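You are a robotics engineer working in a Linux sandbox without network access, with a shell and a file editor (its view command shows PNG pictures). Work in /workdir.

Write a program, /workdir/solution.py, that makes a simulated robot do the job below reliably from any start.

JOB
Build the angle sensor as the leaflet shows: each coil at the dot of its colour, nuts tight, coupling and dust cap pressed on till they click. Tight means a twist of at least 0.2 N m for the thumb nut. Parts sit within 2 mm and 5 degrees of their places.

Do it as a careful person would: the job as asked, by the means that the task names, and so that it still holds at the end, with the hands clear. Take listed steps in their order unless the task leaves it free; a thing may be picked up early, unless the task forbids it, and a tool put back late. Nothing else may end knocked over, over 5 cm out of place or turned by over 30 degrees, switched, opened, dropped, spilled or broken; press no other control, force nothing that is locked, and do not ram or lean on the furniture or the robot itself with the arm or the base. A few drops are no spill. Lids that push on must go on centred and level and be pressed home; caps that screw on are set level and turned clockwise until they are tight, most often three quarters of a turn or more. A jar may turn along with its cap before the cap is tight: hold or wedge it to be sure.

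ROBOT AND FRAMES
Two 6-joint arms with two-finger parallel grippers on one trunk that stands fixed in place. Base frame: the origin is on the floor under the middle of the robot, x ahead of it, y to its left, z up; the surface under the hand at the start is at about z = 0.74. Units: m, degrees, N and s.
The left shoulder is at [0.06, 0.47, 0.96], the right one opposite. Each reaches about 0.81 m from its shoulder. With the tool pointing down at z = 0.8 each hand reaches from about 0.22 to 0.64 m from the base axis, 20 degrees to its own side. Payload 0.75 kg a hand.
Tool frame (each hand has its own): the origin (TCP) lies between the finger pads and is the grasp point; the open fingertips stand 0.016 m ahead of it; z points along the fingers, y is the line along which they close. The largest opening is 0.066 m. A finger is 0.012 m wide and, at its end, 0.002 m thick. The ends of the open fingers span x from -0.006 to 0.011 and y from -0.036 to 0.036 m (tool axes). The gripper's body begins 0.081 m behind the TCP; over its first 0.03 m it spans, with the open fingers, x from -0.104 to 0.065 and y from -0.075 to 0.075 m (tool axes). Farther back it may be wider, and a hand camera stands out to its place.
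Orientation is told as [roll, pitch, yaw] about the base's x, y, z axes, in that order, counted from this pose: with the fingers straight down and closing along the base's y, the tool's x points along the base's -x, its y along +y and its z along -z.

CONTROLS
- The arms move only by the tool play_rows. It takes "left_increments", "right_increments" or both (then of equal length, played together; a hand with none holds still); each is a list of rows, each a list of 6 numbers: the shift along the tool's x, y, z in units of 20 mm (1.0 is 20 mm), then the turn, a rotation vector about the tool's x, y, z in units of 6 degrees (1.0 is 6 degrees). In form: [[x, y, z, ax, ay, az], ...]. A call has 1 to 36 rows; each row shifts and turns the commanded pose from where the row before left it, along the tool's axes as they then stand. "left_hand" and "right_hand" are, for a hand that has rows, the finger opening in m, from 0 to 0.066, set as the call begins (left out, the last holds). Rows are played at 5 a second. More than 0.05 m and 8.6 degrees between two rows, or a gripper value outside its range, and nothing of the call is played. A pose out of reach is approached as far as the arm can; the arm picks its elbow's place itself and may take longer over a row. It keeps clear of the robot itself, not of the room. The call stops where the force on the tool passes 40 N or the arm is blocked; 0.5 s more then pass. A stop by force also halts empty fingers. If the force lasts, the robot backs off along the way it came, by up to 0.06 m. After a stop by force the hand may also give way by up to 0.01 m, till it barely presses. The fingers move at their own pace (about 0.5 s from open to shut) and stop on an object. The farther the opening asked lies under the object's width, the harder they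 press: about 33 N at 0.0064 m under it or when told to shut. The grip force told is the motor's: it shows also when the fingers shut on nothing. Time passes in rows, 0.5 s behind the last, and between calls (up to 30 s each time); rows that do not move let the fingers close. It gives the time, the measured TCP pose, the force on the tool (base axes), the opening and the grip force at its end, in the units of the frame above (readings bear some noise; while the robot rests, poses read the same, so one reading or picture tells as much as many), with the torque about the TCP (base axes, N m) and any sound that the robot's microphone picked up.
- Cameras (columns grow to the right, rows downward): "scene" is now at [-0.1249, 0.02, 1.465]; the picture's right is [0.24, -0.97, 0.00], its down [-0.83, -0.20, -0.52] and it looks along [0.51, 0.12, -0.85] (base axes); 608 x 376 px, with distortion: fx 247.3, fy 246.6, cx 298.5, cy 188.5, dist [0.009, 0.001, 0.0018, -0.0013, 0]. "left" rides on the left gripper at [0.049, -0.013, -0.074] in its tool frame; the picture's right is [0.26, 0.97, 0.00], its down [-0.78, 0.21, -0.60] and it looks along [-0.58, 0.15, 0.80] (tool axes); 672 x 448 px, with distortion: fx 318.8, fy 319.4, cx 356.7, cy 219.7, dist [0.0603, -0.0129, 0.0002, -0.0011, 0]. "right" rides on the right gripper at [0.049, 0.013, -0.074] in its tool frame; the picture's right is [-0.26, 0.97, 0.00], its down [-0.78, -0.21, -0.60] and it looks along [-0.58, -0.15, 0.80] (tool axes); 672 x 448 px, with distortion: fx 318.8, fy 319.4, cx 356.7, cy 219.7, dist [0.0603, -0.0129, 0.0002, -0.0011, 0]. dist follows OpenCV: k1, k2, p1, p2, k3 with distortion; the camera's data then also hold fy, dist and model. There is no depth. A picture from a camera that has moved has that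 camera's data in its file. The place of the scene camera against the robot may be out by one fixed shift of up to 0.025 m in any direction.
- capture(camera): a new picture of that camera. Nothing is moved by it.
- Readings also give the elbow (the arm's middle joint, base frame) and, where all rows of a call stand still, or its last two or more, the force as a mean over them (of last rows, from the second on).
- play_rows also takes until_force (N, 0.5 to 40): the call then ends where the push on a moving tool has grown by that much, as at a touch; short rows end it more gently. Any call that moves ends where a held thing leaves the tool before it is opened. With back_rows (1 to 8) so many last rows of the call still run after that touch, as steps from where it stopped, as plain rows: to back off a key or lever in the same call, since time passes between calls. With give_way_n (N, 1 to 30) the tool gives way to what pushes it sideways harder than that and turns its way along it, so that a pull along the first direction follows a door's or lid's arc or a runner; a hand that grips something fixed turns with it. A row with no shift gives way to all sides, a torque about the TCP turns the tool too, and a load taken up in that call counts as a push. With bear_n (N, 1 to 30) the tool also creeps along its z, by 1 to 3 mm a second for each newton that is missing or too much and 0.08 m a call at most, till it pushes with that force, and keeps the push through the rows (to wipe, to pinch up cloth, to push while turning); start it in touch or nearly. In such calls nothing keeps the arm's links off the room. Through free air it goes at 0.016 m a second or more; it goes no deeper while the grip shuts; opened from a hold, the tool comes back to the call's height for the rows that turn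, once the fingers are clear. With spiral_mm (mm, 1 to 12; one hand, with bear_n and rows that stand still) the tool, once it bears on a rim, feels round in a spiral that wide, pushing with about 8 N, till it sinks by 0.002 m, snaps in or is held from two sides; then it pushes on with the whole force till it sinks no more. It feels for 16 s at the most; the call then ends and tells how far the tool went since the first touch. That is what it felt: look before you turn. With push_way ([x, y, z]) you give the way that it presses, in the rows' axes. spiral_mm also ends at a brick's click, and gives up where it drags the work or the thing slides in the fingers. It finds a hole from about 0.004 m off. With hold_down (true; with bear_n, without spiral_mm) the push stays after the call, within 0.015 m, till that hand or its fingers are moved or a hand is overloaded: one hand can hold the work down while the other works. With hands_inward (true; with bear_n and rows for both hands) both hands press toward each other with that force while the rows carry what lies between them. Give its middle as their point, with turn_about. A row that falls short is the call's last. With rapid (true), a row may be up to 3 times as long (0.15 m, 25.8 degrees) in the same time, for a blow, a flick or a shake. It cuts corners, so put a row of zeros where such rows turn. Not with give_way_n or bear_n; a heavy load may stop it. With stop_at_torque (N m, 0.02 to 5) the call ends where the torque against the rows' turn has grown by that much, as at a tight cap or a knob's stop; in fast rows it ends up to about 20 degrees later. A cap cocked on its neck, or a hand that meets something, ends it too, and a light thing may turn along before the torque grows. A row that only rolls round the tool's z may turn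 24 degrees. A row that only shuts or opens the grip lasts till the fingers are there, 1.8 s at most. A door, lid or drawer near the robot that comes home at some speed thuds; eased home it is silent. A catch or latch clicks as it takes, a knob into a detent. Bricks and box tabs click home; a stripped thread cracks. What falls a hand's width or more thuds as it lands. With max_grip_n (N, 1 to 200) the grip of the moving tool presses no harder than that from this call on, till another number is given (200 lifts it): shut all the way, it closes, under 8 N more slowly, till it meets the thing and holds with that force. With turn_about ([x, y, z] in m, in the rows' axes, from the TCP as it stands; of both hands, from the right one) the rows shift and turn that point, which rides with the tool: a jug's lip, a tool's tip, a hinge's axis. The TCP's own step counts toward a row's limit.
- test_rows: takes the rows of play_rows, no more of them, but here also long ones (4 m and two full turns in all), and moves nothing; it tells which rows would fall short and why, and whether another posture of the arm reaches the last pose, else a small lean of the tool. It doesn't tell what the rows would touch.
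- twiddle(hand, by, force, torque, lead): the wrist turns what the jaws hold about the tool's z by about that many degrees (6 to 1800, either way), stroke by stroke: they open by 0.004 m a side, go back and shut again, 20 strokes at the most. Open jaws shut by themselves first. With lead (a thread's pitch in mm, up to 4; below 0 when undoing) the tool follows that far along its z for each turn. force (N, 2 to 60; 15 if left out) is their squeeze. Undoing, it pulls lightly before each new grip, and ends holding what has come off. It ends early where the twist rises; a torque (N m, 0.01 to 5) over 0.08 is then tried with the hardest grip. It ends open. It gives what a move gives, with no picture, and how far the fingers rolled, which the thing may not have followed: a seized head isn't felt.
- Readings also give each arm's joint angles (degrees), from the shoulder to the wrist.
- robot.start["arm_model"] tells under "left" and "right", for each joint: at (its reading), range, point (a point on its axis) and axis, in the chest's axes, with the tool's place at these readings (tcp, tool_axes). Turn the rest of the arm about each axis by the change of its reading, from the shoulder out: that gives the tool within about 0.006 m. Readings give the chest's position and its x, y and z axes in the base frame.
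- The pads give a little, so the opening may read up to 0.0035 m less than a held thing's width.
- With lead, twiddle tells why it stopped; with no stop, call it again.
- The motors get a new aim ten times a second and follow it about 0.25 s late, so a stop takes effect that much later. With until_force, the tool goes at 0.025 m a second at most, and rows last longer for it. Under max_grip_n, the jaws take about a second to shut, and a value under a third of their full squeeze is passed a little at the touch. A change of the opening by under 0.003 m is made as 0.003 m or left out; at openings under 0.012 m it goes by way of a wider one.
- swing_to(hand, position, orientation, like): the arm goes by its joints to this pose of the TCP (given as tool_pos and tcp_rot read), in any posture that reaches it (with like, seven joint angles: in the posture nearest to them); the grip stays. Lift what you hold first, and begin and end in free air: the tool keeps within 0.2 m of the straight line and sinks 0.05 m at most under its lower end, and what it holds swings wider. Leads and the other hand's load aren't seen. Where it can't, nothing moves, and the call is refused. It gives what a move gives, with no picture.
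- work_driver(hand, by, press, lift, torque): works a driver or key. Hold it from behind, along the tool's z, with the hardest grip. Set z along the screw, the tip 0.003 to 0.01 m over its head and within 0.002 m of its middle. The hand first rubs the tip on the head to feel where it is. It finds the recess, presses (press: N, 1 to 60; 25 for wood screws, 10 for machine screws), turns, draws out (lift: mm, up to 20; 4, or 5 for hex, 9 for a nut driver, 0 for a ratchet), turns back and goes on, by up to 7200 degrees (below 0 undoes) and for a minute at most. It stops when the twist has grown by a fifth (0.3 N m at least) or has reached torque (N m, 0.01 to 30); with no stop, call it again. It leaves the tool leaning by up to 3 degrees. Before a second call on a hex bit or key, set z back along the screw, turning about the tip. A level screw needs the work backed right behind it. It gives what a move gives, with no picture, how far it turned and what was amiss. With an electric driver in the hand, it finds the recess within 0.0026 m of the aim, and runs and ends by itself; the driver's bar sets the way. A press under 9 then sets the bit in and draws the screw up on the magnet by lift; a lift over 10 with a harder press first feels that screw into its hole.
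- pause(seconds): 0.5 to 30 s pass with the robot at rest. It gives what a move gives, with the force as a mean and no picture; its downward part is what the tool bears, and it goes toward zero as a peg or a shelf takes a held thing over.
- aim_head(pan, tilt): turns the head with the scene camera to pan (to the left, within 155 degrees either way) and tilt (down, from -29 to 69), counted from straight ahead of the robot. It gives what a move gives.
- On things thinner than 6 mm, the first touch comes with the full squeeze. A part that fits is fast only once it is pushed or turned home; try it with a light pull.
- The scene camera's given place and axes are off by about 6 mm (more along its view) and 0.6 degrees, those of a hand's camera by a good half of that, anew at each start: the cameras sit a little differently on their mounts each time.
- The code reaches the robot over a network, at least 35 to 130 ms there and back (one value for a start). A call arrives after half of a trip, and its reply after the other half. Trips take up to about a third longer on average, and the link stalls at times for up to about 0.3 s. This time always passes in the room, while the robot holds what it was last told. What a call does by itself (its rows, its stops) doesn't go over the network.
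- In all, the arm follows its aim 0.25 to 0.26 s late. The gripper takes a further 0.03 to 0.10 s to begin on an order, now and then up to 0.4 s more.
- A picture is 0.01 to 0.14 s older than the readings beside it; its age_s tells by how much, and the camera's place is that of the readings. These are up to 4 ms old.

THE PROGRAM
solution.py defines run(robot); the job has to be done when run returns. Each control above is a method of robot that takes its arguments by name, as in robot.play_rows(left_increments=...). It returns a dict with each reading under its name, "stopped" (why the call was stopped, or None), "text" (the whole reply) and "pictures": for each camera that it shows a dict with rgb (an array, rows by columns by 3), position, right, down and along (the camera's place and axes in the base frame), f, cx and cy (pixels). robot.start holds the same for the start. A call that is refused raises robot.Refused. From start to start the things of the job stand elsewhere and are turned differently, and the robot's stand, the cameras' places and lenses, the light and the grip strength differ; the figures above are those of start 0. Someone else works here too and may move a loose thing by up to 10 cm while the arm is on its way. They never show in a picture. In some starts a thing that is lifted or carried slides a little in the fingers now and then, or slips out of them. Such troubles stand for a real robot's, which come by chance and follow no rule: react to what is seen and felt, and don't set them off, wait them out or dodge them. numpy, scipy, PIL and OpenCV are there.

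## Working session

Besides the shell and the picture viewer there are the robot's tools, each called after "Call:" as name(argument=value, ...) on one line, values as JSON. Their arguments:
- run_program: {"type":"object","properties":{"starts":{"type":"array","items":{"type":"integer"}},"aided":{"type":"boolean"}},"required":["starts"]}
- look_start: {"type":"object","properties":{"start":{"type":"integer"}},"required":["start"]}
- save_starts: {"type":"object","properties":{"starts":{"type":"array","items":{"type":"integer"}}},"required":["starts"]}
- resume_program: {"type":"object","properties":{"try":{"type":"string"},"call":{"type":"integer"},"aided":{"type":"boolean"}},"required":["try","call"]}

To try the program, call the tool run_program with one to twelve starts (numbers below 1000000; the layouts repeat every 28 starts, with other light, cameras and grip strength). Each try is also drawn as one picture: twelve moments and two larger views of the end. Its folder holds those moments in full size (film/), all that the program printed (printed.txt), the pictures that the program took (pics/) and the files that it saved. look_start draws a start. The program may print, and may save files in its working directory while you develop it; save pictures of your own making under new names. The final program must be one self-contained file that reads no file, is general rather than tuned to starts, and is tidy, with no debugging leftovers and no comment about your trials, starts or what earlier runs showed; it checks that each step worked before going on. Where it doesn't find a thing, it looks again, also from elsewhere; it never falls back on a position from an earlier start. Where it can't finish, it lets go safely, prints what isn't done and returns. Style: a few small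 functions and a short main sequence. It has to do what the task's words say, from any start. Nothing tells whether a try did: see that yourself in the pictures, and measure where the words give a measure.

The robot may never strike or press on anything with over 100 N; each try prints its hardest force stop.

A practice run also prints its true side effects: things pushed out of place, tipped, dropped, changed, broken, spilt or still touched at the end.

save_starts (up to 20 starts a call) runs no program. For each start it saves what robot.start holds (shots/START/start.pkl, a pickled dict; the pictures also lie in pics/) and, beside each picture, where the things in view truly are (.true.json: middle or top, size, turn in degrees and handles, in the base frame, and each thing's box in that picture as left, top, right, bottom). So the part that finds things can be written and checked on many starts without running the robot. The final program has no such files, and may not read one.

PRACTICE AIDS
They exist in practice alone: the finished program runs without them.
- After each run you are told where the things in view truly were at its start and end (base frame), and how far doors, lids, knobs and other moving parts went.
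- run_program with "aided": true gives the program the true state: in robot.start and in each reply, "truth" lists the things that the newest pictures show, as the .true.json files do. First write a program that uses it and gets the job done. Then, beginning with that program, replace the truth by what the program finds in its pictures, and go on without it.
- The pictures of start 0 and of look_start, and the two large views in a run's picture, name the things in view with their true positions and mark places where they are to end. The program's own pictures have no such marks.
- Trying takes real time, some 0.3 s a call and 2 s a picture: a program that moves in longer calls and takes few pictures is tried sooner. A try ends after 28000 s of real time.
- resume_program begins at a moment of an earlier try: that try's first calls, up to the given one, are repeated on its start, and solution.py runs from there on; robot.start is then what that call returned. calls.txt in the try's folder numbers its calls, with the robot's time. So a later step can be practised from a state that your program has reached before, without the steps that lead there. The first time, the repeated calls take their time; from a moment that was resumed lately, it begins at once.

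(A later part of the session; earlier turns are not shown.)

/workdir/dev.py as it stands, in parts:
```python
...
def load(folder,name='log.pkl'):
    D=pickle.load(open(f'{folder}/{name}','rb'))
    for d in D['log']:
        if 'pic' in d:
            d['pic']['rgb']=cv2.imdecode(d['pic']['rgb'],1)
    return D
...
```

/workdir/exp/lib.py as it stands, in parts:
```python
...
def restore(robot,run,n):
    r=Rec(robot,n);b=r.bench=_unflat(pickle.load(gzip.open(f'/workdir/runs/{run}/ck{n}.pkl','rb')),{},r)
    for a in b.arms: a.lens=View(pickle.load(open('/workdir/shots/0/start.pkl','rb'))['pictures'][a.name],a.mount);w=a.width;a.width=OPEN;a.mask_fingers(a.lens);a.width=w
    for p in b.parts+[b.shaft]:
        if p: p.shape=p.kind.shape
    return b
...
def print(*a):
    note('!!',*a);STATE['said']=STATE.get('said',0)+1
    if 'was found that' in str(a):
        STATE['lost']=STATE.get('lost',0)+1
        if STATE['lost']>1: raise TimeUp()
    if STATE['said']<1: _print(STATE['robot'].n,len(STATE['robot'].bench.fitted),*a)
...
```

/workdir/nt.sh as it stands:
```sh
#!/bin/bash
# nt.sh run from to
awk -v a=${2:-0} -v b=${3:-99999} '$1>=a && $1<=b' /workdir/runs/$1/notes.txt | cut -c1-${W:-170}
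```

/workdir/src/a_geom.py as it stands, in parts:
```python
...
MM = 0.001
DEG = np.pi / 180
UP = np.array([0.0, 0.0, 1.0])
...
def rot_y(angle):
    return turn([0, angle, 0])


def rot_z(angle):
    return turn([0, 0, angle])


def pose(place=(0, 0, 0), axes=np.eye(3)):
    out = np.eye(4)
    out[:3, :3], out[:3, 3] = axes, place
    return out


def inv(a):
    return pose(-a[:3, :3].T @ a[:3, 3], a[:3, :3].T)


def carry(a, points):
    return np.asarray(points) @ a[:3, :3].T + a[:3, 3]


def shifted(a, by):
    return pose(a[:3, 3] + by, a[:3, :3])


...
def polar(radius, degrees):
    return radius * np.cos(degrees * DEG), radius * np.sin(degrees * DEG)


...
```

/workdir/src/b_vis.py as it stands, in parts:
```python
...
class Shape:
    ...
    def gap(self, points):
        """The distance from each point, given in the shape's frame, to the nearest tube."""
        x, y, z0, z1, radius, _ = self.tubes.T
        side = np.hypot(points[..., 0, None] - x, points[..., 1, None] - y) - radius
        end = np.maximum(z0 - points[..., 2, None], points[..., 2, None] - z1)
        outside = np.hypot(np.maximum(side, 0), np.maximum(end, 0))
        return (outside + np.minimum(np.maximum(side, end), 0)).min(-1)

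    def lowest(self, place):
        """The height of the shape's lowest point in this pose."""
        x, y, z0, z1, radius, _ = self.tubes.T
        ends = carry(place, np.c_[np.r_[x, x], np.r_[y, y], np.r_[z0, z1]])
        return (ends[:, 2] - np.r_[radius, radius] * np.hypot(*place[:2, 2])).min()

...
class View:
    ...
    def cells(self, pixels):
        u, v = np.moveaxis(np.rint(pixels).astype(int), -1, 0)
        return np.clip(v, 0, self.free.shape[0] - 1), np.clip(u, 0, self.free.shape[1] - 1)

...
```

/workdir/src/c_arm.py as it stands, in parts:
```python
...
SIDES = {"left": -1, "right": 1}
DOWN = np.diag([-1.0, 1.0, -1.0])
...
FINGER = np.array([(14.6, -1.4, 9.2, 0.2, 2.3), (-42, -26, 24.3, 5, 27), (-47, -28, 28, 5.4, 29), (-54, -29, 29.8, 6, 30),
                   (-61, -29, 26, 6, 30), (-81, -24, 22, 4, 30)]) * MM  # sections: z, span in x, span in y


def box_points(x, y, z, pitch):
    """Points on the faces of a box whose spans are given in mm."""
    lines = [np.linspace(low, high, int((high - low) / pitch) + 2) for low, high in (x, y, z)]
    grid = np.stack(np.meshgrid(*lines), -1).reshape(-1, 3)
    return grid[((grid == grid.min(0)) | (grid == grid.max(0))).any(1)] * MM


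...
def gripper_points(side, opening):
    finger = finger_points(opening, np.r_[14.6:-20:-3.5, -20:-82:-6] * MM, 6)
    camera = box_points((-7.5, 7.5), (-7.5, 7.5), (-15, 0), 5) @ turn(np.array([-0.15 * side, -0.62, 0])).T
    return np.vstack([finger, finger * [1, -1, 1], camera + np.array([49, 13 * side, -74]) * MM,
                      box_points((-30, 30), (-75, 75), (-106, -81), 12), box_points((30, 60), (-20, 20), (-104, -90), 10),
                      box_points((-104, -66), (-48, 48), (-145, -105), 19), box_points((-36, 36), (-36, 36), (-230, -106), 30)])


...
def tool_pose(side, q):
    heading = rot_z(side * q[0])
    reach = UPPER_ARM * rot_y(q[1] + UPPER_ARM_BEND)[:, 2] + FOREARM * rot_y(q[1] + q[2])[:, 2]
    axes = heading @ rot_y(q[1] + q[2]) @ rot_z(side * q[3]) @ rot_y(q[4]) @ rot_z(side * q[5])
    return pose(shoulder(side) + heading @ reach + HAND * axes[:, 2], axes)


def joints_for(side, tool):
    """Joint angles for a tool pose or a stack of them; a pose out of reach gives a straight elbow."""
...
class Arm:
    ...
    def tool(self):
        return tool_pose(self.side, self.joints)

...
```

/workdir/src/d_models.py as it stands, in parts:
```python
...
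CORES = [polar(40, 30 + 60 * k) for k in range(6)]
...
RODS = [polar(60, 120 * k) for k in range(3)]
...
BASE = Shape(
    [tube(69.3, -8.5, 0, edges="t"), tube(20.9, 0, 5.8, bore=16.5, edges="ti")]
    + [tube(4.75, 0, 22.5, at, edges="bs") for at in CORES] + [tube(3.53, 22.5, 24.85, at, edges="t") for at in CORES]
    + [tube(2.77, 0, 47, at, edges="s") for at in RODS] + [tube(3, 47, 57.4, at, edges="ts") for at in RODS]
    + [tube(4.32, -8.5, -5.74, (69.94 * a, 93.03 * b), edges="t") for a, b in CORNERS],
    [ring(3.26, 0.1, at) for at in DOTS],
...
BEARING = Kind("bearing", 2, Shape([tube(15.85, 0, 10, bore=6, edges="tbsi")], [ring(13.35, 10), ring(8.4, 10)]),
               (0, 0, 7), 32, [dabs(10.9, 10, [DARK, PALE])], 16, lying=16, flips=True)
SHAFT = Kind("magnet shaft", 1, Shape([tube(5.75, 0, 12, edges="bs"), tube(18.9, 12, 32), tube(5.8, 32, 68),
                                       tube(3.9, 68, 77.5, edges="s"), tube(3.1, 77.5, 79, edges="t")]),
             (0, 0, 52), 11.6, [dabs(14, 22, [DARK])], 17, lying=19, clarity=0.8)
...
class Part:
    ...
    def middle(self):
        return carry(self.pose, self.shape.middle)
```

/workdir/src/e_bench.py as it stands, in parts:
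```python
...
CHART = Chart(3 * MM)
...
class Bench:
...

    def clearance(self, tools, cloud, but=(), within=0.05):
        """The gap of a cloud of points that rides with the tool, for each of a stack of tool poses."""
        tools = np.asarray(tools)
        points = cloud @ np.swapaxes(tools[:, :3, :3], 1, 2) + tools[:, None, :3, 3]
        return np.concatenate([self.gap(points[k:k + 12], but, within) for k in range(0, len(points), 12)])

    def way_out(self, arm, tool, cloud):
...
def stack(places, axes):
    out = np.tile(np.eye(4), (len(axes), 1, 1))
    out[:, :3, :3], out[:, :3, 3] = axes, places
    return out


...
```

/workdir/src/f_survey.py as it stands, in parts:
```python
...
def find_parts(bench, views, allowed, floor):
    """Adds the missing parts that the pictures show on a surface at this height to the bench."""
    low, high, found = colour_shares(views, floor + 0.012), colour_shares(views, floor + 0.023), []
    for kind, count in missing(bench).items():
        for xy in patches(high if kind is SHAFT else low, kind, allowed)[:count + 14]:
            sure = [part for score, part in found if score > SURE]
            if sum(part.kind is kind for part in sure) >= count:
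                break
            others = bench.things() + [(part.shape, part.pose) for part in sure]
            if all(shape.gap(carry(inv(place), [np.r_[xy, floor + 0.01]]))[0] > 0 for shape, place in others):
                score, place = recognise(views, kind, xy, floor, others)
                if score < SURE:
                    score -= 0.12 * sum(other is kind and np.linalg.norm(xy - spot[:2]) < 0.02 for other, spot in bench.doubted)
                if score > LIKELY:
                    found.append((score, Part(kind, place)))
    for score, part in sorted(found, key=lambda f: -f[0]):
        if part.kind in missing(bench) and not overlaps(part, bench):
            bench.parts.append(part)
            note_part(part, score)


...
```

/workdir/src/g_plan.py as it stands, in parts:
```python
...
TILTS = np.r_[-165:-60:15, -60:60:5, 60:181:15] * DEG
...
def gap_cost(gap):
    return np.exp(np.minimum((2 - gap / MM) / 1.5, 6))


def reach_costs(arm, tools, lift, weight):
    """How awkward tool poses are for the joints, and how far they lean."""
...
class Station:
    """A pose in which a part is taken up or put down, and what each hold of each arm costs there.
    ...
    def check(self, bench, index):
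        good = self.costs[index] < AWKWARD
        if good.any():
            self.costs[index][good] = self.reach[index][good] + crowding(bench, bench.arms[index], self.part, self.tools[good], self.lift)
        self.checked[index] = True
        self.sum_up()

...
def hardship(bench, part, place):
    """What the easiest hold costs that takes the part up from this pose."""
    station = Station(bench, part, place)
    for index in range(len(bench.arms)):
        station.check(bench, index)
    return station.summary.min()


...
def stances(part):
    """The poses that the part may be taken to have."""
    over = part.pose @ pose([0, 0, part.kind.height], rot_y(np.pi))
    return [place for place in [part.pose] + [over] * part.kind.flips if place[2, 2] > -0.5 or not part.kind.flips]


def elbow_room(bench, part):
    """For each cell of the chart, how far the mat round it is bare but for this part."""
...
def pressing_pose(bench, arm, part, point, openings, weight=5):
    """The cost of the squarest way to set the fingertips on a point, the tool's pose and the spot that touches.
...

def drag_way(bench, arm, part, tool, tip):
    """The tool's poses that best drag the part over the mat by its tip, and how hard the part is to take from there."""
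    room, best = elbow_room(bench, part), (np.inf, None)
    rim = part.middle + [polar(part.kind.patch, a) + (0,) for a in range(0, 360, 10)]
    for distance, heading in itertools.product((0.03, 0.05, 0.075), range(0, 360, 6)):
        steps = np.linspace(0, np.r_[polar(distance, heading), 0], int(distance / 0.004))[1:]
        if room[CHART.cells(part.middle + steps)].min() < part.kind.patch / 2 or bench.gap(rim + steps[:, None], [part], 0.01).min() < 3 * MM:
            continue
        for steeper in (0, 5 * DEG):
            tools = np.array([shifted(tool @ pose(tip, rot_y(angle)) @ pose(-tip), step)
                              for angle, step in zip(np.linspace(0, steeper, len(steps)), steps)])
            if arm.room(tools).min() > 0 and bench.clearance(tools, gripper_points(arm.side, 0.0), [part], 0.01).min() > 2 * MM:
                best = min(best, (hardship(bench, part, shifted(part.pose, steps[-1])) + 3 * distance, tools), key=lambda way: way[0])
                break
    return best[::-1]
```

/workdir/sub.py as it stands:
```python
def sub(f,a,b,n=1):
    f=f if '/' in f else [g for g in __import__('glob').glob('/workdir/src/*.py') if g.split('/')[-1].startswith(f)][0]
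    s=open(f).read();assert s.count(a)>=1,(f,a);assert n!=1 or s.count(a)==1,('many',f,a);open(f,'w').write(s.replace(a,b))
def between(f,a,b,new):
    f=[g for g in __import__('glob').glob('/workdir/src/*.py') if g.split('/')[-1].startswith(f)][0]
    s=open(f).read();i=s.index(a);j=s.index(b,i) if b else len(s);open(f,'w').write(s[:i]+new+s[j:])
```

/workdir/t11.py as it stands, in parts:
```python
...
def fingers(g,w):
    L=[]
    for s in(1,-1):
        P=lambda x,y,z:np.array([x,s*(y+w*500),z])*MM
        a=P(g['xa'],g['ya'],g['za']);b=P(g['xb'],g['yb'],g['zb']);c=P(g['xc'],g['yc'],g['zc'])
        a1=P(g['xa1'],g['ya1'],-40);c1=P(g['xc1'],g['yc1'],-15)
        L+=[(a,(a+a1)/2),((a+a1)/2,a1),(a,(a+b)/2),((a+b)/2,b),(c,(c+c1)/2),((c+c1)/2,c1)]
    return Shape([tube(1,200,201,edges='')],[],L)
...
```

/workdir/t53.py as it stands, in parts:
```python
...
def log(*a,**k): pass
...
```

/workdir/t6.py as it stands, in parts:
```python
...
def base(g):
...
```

View /workdir/v/a.png

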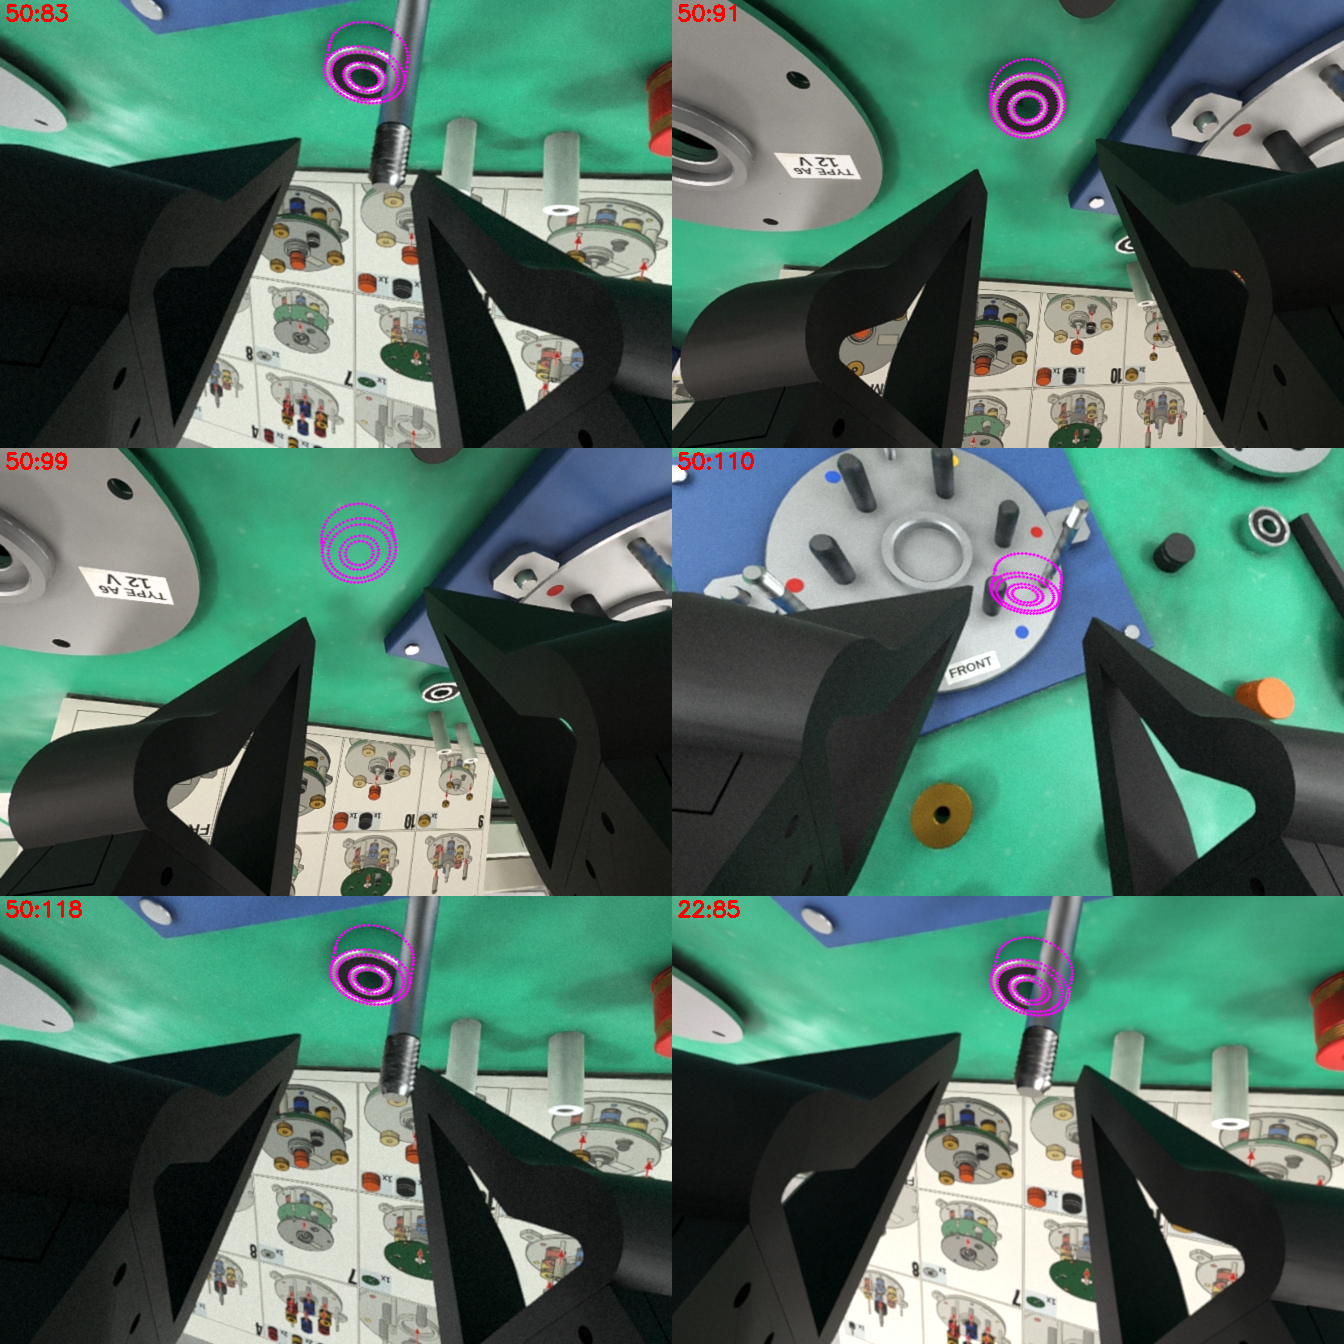

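```bash
cd /workdir && cat > t72.py <<'EOF'
from t53 import *
def tool_at(L,h,n):
    r=[c for c in L['calls'] if c['n']==n][0]['reply'];sd=SIDES[h]
    axes = Rotation.from_euler("xyz", r[h+"_tcp_rot"], degrees=True).as_matrix() @ DOWN
    return tool_pose(sd,joints_for(sd,pose(r[h+'_tool_pos'],axes))+L['arms'][h]['offsets']),r[h+'_width']
if __name__=='__main__':
  for run,h,n in(('060_start150','left',86),('060_start150','left',120),('060_start122','left',92),('053_start10','left',92)):
    L=pickle.load(open(f'runs/{run}/log.pkl','rb'));T,w=tool_at(L,h,n);B=L['base']
    print(run,n,'up in tool',T[2,:3],'cam',L['arms'][h]['mount'][:3,3]/MM)
    for name,P in[('rod',p+(57.4,)) for p in RODS]+[('core',p+(25,)) for p in CORES]:
        print('  ',name,np.round(P[:2]),(carry(inv(T)@B,np.array(P)*MM)/MM).round())
    G=gripper_points(SIDES[h],w);g=BASE.gap(carry(inv(B)@T,G));i=np.argsort(g)[:3];print('  nearest',g[i]/MM,G[i]/MM)
EOF
python t72.py; python - <<'EOF'
import pickle
s=pickle.load(open('/workdir/shots/0/start.pkl','rb'));print(s.keys());print(s['arm_model']['left'].keys() if isinstance(s['arm_model']['left'],dict) else '')
EOF
ls runs/060_start150/film
```

```text
060_start150 86 up in tool [-0.66  0.   -0.75] cam [ 50.74 -13.32 -80.11]
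   rod [60.  0.] [ 19.   1. -77.]
   rod [-30.  52.] [  97.   -1. -145.]
   rod [-30. -52.] [  57.  -90. -110.]
   core [35. 20.] [ 64.   5. -73.]
   core [ 0. 40.] [  94.    4. -100.]
   core [-35.  20.] [ 109.  -31. -112.]
   core [-35. -20.] [ 93. -65. -99.]
   core [ -0. -40.] [ 63. -65. -73.]
   core [ 35. -20.] [ 49. -29. -60.]
  nearest [3.91 5.1  7.69] [[ 20.     5.77 -81.  ]
 [ 20.    -5.77 -81.  ]
 [ 61.28  -4.34 -77.65]]
060_start150 120 up in tool [-0.65  0.   -0.76] cam [ 50.74 -13.32 -80.11]
   rod [60.  0.] [ 16.   1. -74.]
   rod [-30.  52.] [  96.   -0. -141.]
   rod [-30. -52.] [  55.  -90. -107.]
   core [35. 20.] [ 62.   5. -70.]
   core [ 0. 40.] [ 92.   5. -96.]
   core [-35.  20.] [ 107.  -30. -108.]
   core [-35. -20.] [ 92. -65. -95.]
   core [ -0. -40.] [ 61. -64. -69.]
   core [ 35. -20.] [ 46. -29. -57.]
  nearest [6.63 7.73 8.63] [[ 20.     5.77 -81.  ]
 [ 20.    -5.77 -81.  ]
 [ 59.11  -4.87 -74.63]]
060_start122 92 up in tool [-0.58 -0.   -0.82] cam [ 50.88 -10.4  -77.98]
   rod [60.  0.] [ 19.   0. -80.]
   rod [-30.  52.] [ 103.   -3. -140.]
   rod [-30. -52.] [  59.  -91. -109.]
   core [35. 20.] [ 64.   4. -72.]
   core [ 0. 40.] [ 96.   3. -95.]
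   core [-35.  20.] [ 112.  -32. -106.]
   core [-35. -20.] [ 94. -66. -94.]
   core [ -0. -40.] [ 62. -65. -71.]
   core [ 35. -20.] [ 46. -30. -60.]
  nearest [2.52 3.45 7.37] [[ 20.     5.77 -81.  ]
 [ 20.    -5.77 -81.  ]
 [ 59.11  -4.87 -74.63]]
053_start10 92 up in tool [-0.58 -0.   -0.82] cam [ 49.69 -12.49 -83.3 ]
   rod [60.  0.] [ 19.   1. -80.]
   rod [-30.  52.] [ 103.    2. -140.]
   rod [-30. -52.] [  62.  -89. -111.]
   core [35. 20.] [ 63.   6. -72.]
   core [ 0. 40.] [ 96.   6. -96.]
   core [-35.  20.] [ 113.  -28. -107.]
   core [-35. -20.] [ 97. -63. -96.]
   core [ -0. -40.] [ 64. -64. -73.]
   core [ 35. -20.] [ 47. -29. -61.]
  nearest [2.3  3.61 7.68] [[ 20.     5.77 -81.  ]
 [ 20.    -5.77 -81.  ]
 [ 10.     5.77 -81.  ]]
dict_keys(['stopped', 'text', 'clock', 'left_tool_pos', 'left_tcp_rot', 'left_ft_force', 'left_wrist_torque', 'left_width', 'left_gripper_force', 'left_joint angles', 'left_elbow', 'right_tool_pos', 'right_tcp_rot', 'right_ft_force', 'right_wrist_torque', 'right_width', 'right_gripper_force', 'right_joint angles', 'right_elbow', 'chest position', 'chest axes', 'head pan, tilt', 'pictures', 'arm_model'])
dict_keys(['at', 'range', 'point', 'axis', 'slides', 'tcp', 'tool_axes'])
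00_0s.png
01_16s.png
02_41s.png
03_69s.png
04_91s.png
05_110s.png
06_125s.png
07_151s.png
08_182s.png
09_227s.png
10_270s.png
11_315s.png
```

```bash
cd /workdir && cat > ed.py <<'EOF'
from sub import *
sub('c','''# sections: z, span in x, span in y
''','''# sections: z, span in x, span in y
PALM = np.array([(-30, 30), (-75, 75), (-106, -81)])
''')
sub('c','box_points((-30, 30), (-75, 75), (-106, -81), 12)','box_points(*PALM, 12)')
sub('e','''    def clearance(self, tools, cloud, but=(), within=0.05):
        """The gap of a cloud of points that rides with the tool, for each of a stack of tool poses."""
        tools = np.asarray(tools)
        points = cloud @ np.swapaxes(tools[:, :3, :3], 1, 2) + tools[:, None, :3, 3]
        return np.concatenate([self.gap(points[k:k + 12], but, within) for k in range(0, len(points), 12)])
''','''    def palm_gap(self, tools):
        """How far the palm keeps from the tips of the rods and of the shaft, which are thin enough to reach it between the fingers."""
        tips = np.array([rod + (57.4,) for rod in RODS] + [(0, 0, 80)] * (SHAFT in self.fitted)) * MM
        tips = (carry(self.base, tips) - tools[:, None, :3, 3]) @ tools[:, :3, :3]
        beyond = np.maximum(PALM[:, 0] * MM - tips, tips - PALM[:, 1] * MM)
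        return (np.linalg.norm(np.maximum(beyond, 0), axis=-1) + np.minimum(beyond.max(-1), 0)).min(1)

    def clearance(self, tools, cloud, but=(), within=0.05):
        """The gap of the palm and of a cloud of points that rides with the tool, for each of a stack of tool poses."""
        tools = np.asarray(tools)
        points = cloud @ np.swapaxes(tools[:, :3, :3], 1, 2) + tools[:, None, :3, 3]
        gaps = np.concatenate([self.gap(points[k:k + 12], but, within) for k in range(0, len(points), 12)])
        return np.minimum(gaps, self.palm_gap(tools))
''')
sub('g','itertools.product((0.03, 0.05, 0.075), range(0, 360, 6))','itertools.product((0.014, 0.021, 0.03, 0.05, 0.075), range(0, 360, 6))')
EOF
python ed.py; cat > t64.py <<'EOF'
from t53 import *
import re,time,os,dev
dev.note=note
seen=set()
for d in sorted(glob.glob('runs/0[56][0378]_*'))[::-1]:
    run=os.path.basename(d);lay=int(run.split('start')[1])%28
    cks=sorted(int(re.findall(r'ck(\d+)',f)[0]) for f in glob.glob(f'runs/{run}/ck*'))
    if not cks or (lay in seen and lay!=10): continue
    seen.add(lay)
    b=restore(R,run,cks[0])
    for p in [p for p in b.parts if p.kind is BEARING]:
        t=time.time();now=hardship(b,p,stances(p)[0])
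        if now<2.5: continue
        ways = {arm: pressing_pose(b, arm, p, p.middle + MM * UP, (0.0, 0.0), 0.5) for arm in b.arms}
        arm = min(ways, key=lambda a: ways[a][0]);cost,tool,tip=ways[arm]
        w,then=drag_way(b,arm,p,tool,tip);by=None if w is None else carry(w[-1],tip)-carry(tool,tip)
        print(run,lay,cks[0],p.middle,round(now,1),arm.name,round(cost,1),int(np.arccos(-tool[2, 2]) / DEG),round(np.arctan2(tool[1,2],tool[0,2])/DEG),by is not None and by/MM,then,round(time.time()-t,1))
EOF
python t64.py
```

```text
060_start150 10 80 [0.63 0.07 0.75] 5.1 left 1.9 39 -52 False inf 1.3
060_start122 10 82 [0.64 0.07 0.74] 7.3 left 1.8 50 -52 False inf 1.7
058_start99 15 84 [ 0.37 -0.23  0.74] 2.7 right 4.9 0 0 False inf 1.2
058_start99 15 84 [0.62 0.08 0.74] 4.9 left 1.0 40 -38 False inf 0.4
058_start91 7 82 [ 0.65 -0.05  0.74] 4.3 right 1.0 50 45 [-15.59 -73.36   0.  ] 1.2430023 11.7
058_start88 4 82 [0.65 0.11 0.74] 7.2 left 2.9 35 -22 False inf 1.7
058_start110 26 85 [0.66 0.15 0.74] 3.1 left 0.7 39 -45 False inf 0.5
058_start100 16 87 [0.66 0.06 0.74] 1000.0 left 2.3 50 -38 [-25.   43.3   0. ] 4.02732 5.6
053_start10 10 84 [0.63 0.07 0.75] 4.3 left 1.6 45 -52 False inf 1.5
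```

```bash
cd /workdir && cat > t73.py <<'EOF'
from t53 import *
import re,time,os,dev
dev.note=note
for run,n in(('060_start150',80),('060_start122',82),('058_start99',84),('058_start88',82),('058_start110',85)):
    b=restore(R,run,n);p=max((p for p in b.parts if p.kind is BEARING and p.middle[1]<.2),key=lambda p:p.middle[0])
    st=Station(b,p,stances(p)[0]);st.check(b,0);st.check(b,1);i=np.unravel_index(st.costs.argmin(),st.costs.shape);T=st.tools[i[1:]]
    print(run,(p.middle-b.base[:3,3])/MM,'direct',st.costs[i].round(1),'reach',st.reach[i].round(1),'tilt',TILTS[i[1]]/DEG,'palm',b.palm_gap(T[None])/MM,'all',b.clearance(T[None],gripper_points(-1,.04),[p])/MM)
    arm=b.arms[0];cost,tool,tip=pressing_pose(b, arm, p, p.middle + MM * UP, (0.0, 0.0), 0.5)
    room=elbow_room(b,p);rim = p.middle + [polar(p.kind.patch, a) + (0,) for a in range(0, 360, 10)]
    for dist in(.012,.03):
      out=[]
      for h in range(0,360,30):
        steps=np.linspace(0,np.r_[polar(dist,h),0],4)[1:];tools=np.array([shifted(tool,s) for s in steps])
        out.append('%d:[r%d g%d j%d c%d h%.1f]'%(h,room[CHART.cells(p.middle+steps)].min()/MM,b.gap(rim+steps[:,None],[p],.01).min()/MM,arm.room(tools).min()/DEG,b.clearance(tools,gripper_points(-1,0.),[p],.01).min()/MM,min(99,hardship(b,p,shifted(p.pose,steps[-1])))))
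      print('  ',dist,*out)
EOF
python t73.py; for r in 058_start99 058_start88 058_start110 058_start100; do ./nt.sh $r 82 112 | grep "route\|drag\|gripped\|hooked"; done
```

```text
060_start150 [114.76 -32.18 -14.97] direct 5.1 reach 1.5 tilt 45.0 palm [0.09] all [0.09]
   0.012 0:[r10 g5 j-1 c-1 h9.2] 30:[r14 g5 j0 c-1 h4.1] 60:[r19 g5 j2 c0 h4.4] 90:[r21 g5 j2 c-2 h2.2] 120:[r21 g5 j3 c0 h1.6] 150:[r20 g5 j3 c-1 h2.9] 180:[r17 g5 j3 c-2 h4.5] 210:[r20 g5 j2 c0 h4.4] 240:[r19 g5 j2 c-1 h5.0] 270:[r17 g5 j0 c-2 h99.0] 300:[r12 g5 j-1 c-3 h99.0] 330:[r6 g5 j-1 c-3 h99.0]
   0.03 0:[r9 g5 j-10 c-7 h99.0] 30:[r17 g5 j-3 c0 h99.0] 60:[r21 g5 j2 c0 h3.0] 90:[r25 g5 j3 c-1 h1.4] 120:[r15 g-6 j4 c-1 h2.0] 150:[r6 g-6 j5 c-3 h99.0] 180:[r0 g-6 j4 c-5 h99.0] 210:[r6 g-6 j3 c-3 h99.0] 240:[r15 g-6 j1 c-3 h99.0] 270:[r17 g5 j-3 c-6 h99.0] 300:[r10 g5 j-11 c-6 h99.0] 330:[r0 g5 j-14 c-7 h99.0]
060_start122 [115.5  -32.96 -16.61] direct 7.3 reach 1.9 tilt 45.0 palm [-0.53] all [-0.53]
   0.012 0:[r35 g3 j2 c-2 h99.0] 30:[r35 g3 j3 c-1 h99.0] 60:[r33 g3 j5 c-1 h3.4] 90:[r33 g3 j5 c-1 h3.9] 120:[r27 g3 j5 c0 h3.2] 150:[r20 g3 j6 c0 h3.4] 180:[r20 g3 j5 c-2 h6.3] 210:[r20 g3 j5 c-1 h5.9] 240:[r27 g3 j5 c-4 h99.0] 270:[r33 g3 j3 c-3 h99.0] 300:[r33 g3 j2 c-5 h99.0] 330:[r35 g3 j2 c-4 h99.0]
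   0.03 0:[r29 g3 j-1 c-10 h99.0] 30:[r21 g3 j1 c0 h99.0] 60:[r25 g3 j5 c0 h3.5] 90:[r33 g3 j6 c-2 h3.4] 120:[r17 g-8 j7 c-2 h3.2] 150:[r6 g-8 j6 c-5 h99.0] 180:[r3 g-8 j5 c-7 h99.0] 210:[r6 g-8 j5 c-5 h99.0] 240:[r17 g-8 j5 c-5 h99.0] 270:[r31 g3 j1 c-10 h99.0] 300:[r35 g3 j-1 c-11 h99.0] 330:[r41 g3 j-2 c-10 h99.0]
058_start99 [156.75 -75.79 -18.03] direct 4.9 reach 0.8 tilt 35.0 palm [33.8] all [-0.11]
   0.012 0:[r56 g1 j5 c3 h5.2] 30:[r60 g1 j6 c3 h5.1] 60:[r62 g1 j7 c2 h4.9] 90:[r68 g1 j7 c0 h4.7] 120:[r68 g1 j6 c-1 h4.6] 150:[r62 g1 j6 c-1 h4.5] 180:[r62 g1 j6 c0 h4.6] 210:[r62 g1 j7 c0 h4.8] 240:[r68 g1 j7 c3 h4.9] 270:[r68 g1 j6 c3 h5.1] 300:[r62 g1 j5 c3 h5.2] 330:[r60 g1 j4 c3 h5.3]
   0.03 0:[r39 g1 j1 c3 h6.0] 30:[r45 g1 j4 c3 h5.3] 60:[r54 g1 j7 c1 h4.9] 90:[r68 g1 j5 c0 h4.4] 120:[r60 g1 j3 c-1 h4.0] 150:[r48 g1 j2 c-1 h3.9] 180:[r45 g1 j3 c-1 h4.0] 210:[r48 g1 j6 c-2 h4.5] 240:[r60 g1 j6 c3 h5.0] 270:[r66 g1 j3 c3 h5.5] 300:[r52 g1 j0 c3 h6.1] 330:[r45 g1 j0 c3 h6.3]
058_start88 [131.2  -37.77 -15.18] direct 7.2 reach 1.2 tilt 35.0 palm [-0.5] all [-0.68]
   0.012 0:[r12 g4 j-1 c-1 h6.0] 30:[r16 g4 j0 c-1 h3.6] 60:[r20 g4 j2 c-2 h5.2] 90:[r20 g4 j2 c0 h3.0] 120:[r23 g4 j3 c-2 h2.6] 150:[r23 g4 j3 c-3 h3.3] 180:[r23 g4 j3 c-2 h6.1] 210:[r20 g4 j2 c-2 h2.2] 240:[r16 g4 j1 c1 h4.4] 270:[r10 g4 j0 c-1 h3.7] 300:[r6 g4 j-1 c0 h8.8] 330:[r8 g4 j-2 c0 h5.8]
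   0.03 0:[r12 g4 j-13 c-1 h7.0] 30:[r16 g4 j-3 c-1 h2.5] 60:[r21 g4 j2 c-2 h2.8] 90:[r25 g4 j3 c-2 h1.5] 120:[r27 g4 j4 c-3 h1.0] 150:[r24 g4 j5 c-2 h1.0] 180:[r20 g4 j4 c-2 h1.8] 210:[r21 g4 j3 c-1 h2.4] 240:[r17 g4 j1 c0 h4.7] 270:[r9 g4 j-5 c0 h6.9] 300:[r0 g4 j-13 c0 h7.5] 330:[r0 g4 j-13 c-1 h10.4]
058_start110 [136.49   6.03 -17.15] direct 3.1 reach 0.7 tilt 35.0 palm [5.83] all [0.73]
   0.012 0:[r9 g2 j5 c3 h3.2] 30:[r14 g2 j6 c4 h3.2] 60:[r19 g2 j7 c4 h2.9] 90:[r19 g2 j8 c4 h2.7] 120:[r21 g2 j8 c4 h2.7] 150:[r23 g2 j8 c4 h2.6] 180:[r22 g2 j8 c4 h2.7] 210:[r22 g2 j8 c4 h2.8] 240:[r19 g2 j8 c4 h3.2] 270:[r15 g2 j6 c2 h3.3] 300:[r8 g2 j5 c1 h3.6] 330:[r6 g2 j5 c0 h3.3]
   0.03 0:[r9 g2 j0 c0 h3.8] 30:[r17 g2 j3 c4 h3.4] 60:[r21 g2 j7 c4 h3.0] 90:[r23 g2 j8 c4 h2.5] 120:[r27 g2 j9 c4 h2.3] 150:[r27 g2 j10 c4 h2.4] 180:[r24 g2 j10 c4 h2.3] 210:[r24 g2 j9 c0 h2.5] 240:[r20 g2 j8 c-2 h3.0] 270:[r15 g2 j4 c-5 h4.5] 300:[r10 g2 j1 c-8 h9.1] 330:[r0 g2 j0 c-8 h3.9]
84 drag 2.75 4.94 right False inf 0
84 drag 4.92 1.01 left False inf 40
84 route bearing 1 left 7.09 30.0 5.13 1.9624733
84 route bearing 1 left 7.09 30.0 5.13 1.9624733
93 gripped 30.1 [1.4,0.9,-0.1] q3 43.67
82 route bearing 1 left 5.35 40.0 2.27 3.0740023
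82 route bearing 1 left 5.35 40.0 2.27 3.0740023
93 gripped 30.8 [-0.2,0.2,0.6] q3 51.52
85 drag 2.86 0.66 left False inf 35
85 route bearing 1 left 4.83 30.0 2.86 1.9630152
85 route bearing 1 left 4.83 30.0 2.86 1.9630152
93 gripped 30.7 [1.5,-0.8,-0.1] q3 46.49
87 drag 1000.0 2.33 left [-25.0,43.3,1.0] 4.03 50
94 hooked [1.5,-0.7,0.3]
95 dragged [-25.5,40.9,1.2]
96 route bearing 1 left 3.52 30.0 1.55 1.972996
96 route bearing 1 left 3.52 30.0 1.55 1.972996
105 gripped 30.0 [1.3,-1.3,3.1] q3 40.53
```

```bash
cd /workdir && cat > ed.py <<'EOF'
from sub import *
between('g','def drag_way(',None,'''def drag_steps(bench, arm, part, tool, tip, step):
    """The tool's poses, for as long as there is room, as its tip draws the part on step by step and it swings to keep clear."""
    room = elbow_room(bench, part)
    rim = np.array([polar(part.kind.patch, a) + (0,) for a in range(0, 360, 10)])
    for middle in part.middle + np.outer(range(1, 19), step):
        axes = np.array([rot_z(swerve * DEG) @ tool[:3, :3] @ rot_y(tilt * DEG) for swerve in (0, -4, 4) for tilt in (0, -2, 2)])
        tools = stack(carry(tool, tip) + step - axes @ tip, axes)
        costs = reach_costs(arm, tools, 0.03, 0.5) + gap_cost(bench.clearance(tools, gripper_points(arm.side, 0.0), [part], 0.01))
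        if costs.min() > 2.5 or room[CHART.cells(middle)] < part.kind.patch / 2 or bench.gap(middle + rim, [part], 0.01) < 3 * MM:
            return
        tool = tools[costs.argmin()]
        yield tool


def drag_way(bench, arm, part, tool, tip):
    """The tool's poses that best drag the part over the mat by its tip, and how hard the part is to take from there."""
    ways = [(None, np.inf)]
    for heading in range(0, 360, 12):
        step = np.r_[polar(4 * MM, heading), 0]
        tools = list(drag_steps(bench, arm, part, tool, tip, step))
        ways += [(tools[:count], hardship(bench, part, shifted(part.pose, count * step)) + 0.01 * count)
                 for count in (4, 8, 12, 17) if count < len(tools)]
    return min(ways, key=lambda way: way[1])
''')
sub('e','return np.minimum(gaps, self.palm_gap(tools))','return np.minimum(gaps, np.interp(self.palm_gap(tools), [-0.02, 0, 0.01, 1], [-0.02, -MM, 5 * MM, 1]))')
sub('e','''"""The gap of the palm and of a cloud of points that rides with the tool, for each of a stack of tool poses."""''','''"""The gap of a cloud of points that rides with the tool, and of the palm less a margin, for each of a stack of tool poses."""''')
sub('f','found.append((score, Part(kind, place)))','found.append((score, Part(kind, shifted(place, max(floor - MM - kind.shape.lowest(place), 0) * UP))))')
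EOF
python ed.py; sed -i 's/        t=time.time();now/        p.pose=shifted(p.pose,max(TABLE-MM-p.shape.lowest(p.pose),0)*UP);t=time.time();now/' t64.py; python t64.py
```

```text
060_start150 10 80 [0.63 0.07 0.75] 8.3 left 2.3 50 -52 False inf 4.1
060_start122 10 82 [0.64 0.07 0.74] 7.3 left 3.1 50 -52 False inf 4.1
058_start99 15 84 [ 0.37 -0.23  0.74] 2.7 right 4.7 5 -38 False inf 4.4
058_start91 7 82 [ 0.65 -0.05  0.74] 4.3 right 1.0 50 45 [-21.01 -64.67   0.  ] 1.2581463 9.3
058_start88 4 82 [0.65 0.11 0.74] 9.8 left 4.5 35 -22 [-25.89  18.81   0.  ] 1.063907 6.5
058_start100 16 87 [0.66 0.06 0.74] 1000.0 left 2.0 50 -38 [-24.    41.57   0.  ] 2.0029764 7.3
053_start10 10 84 [0.63 0.07 0.75] 6.9 left 2.1 50 -67 [-3.34 31.82  0.  ] 1.1771634 9.8
```

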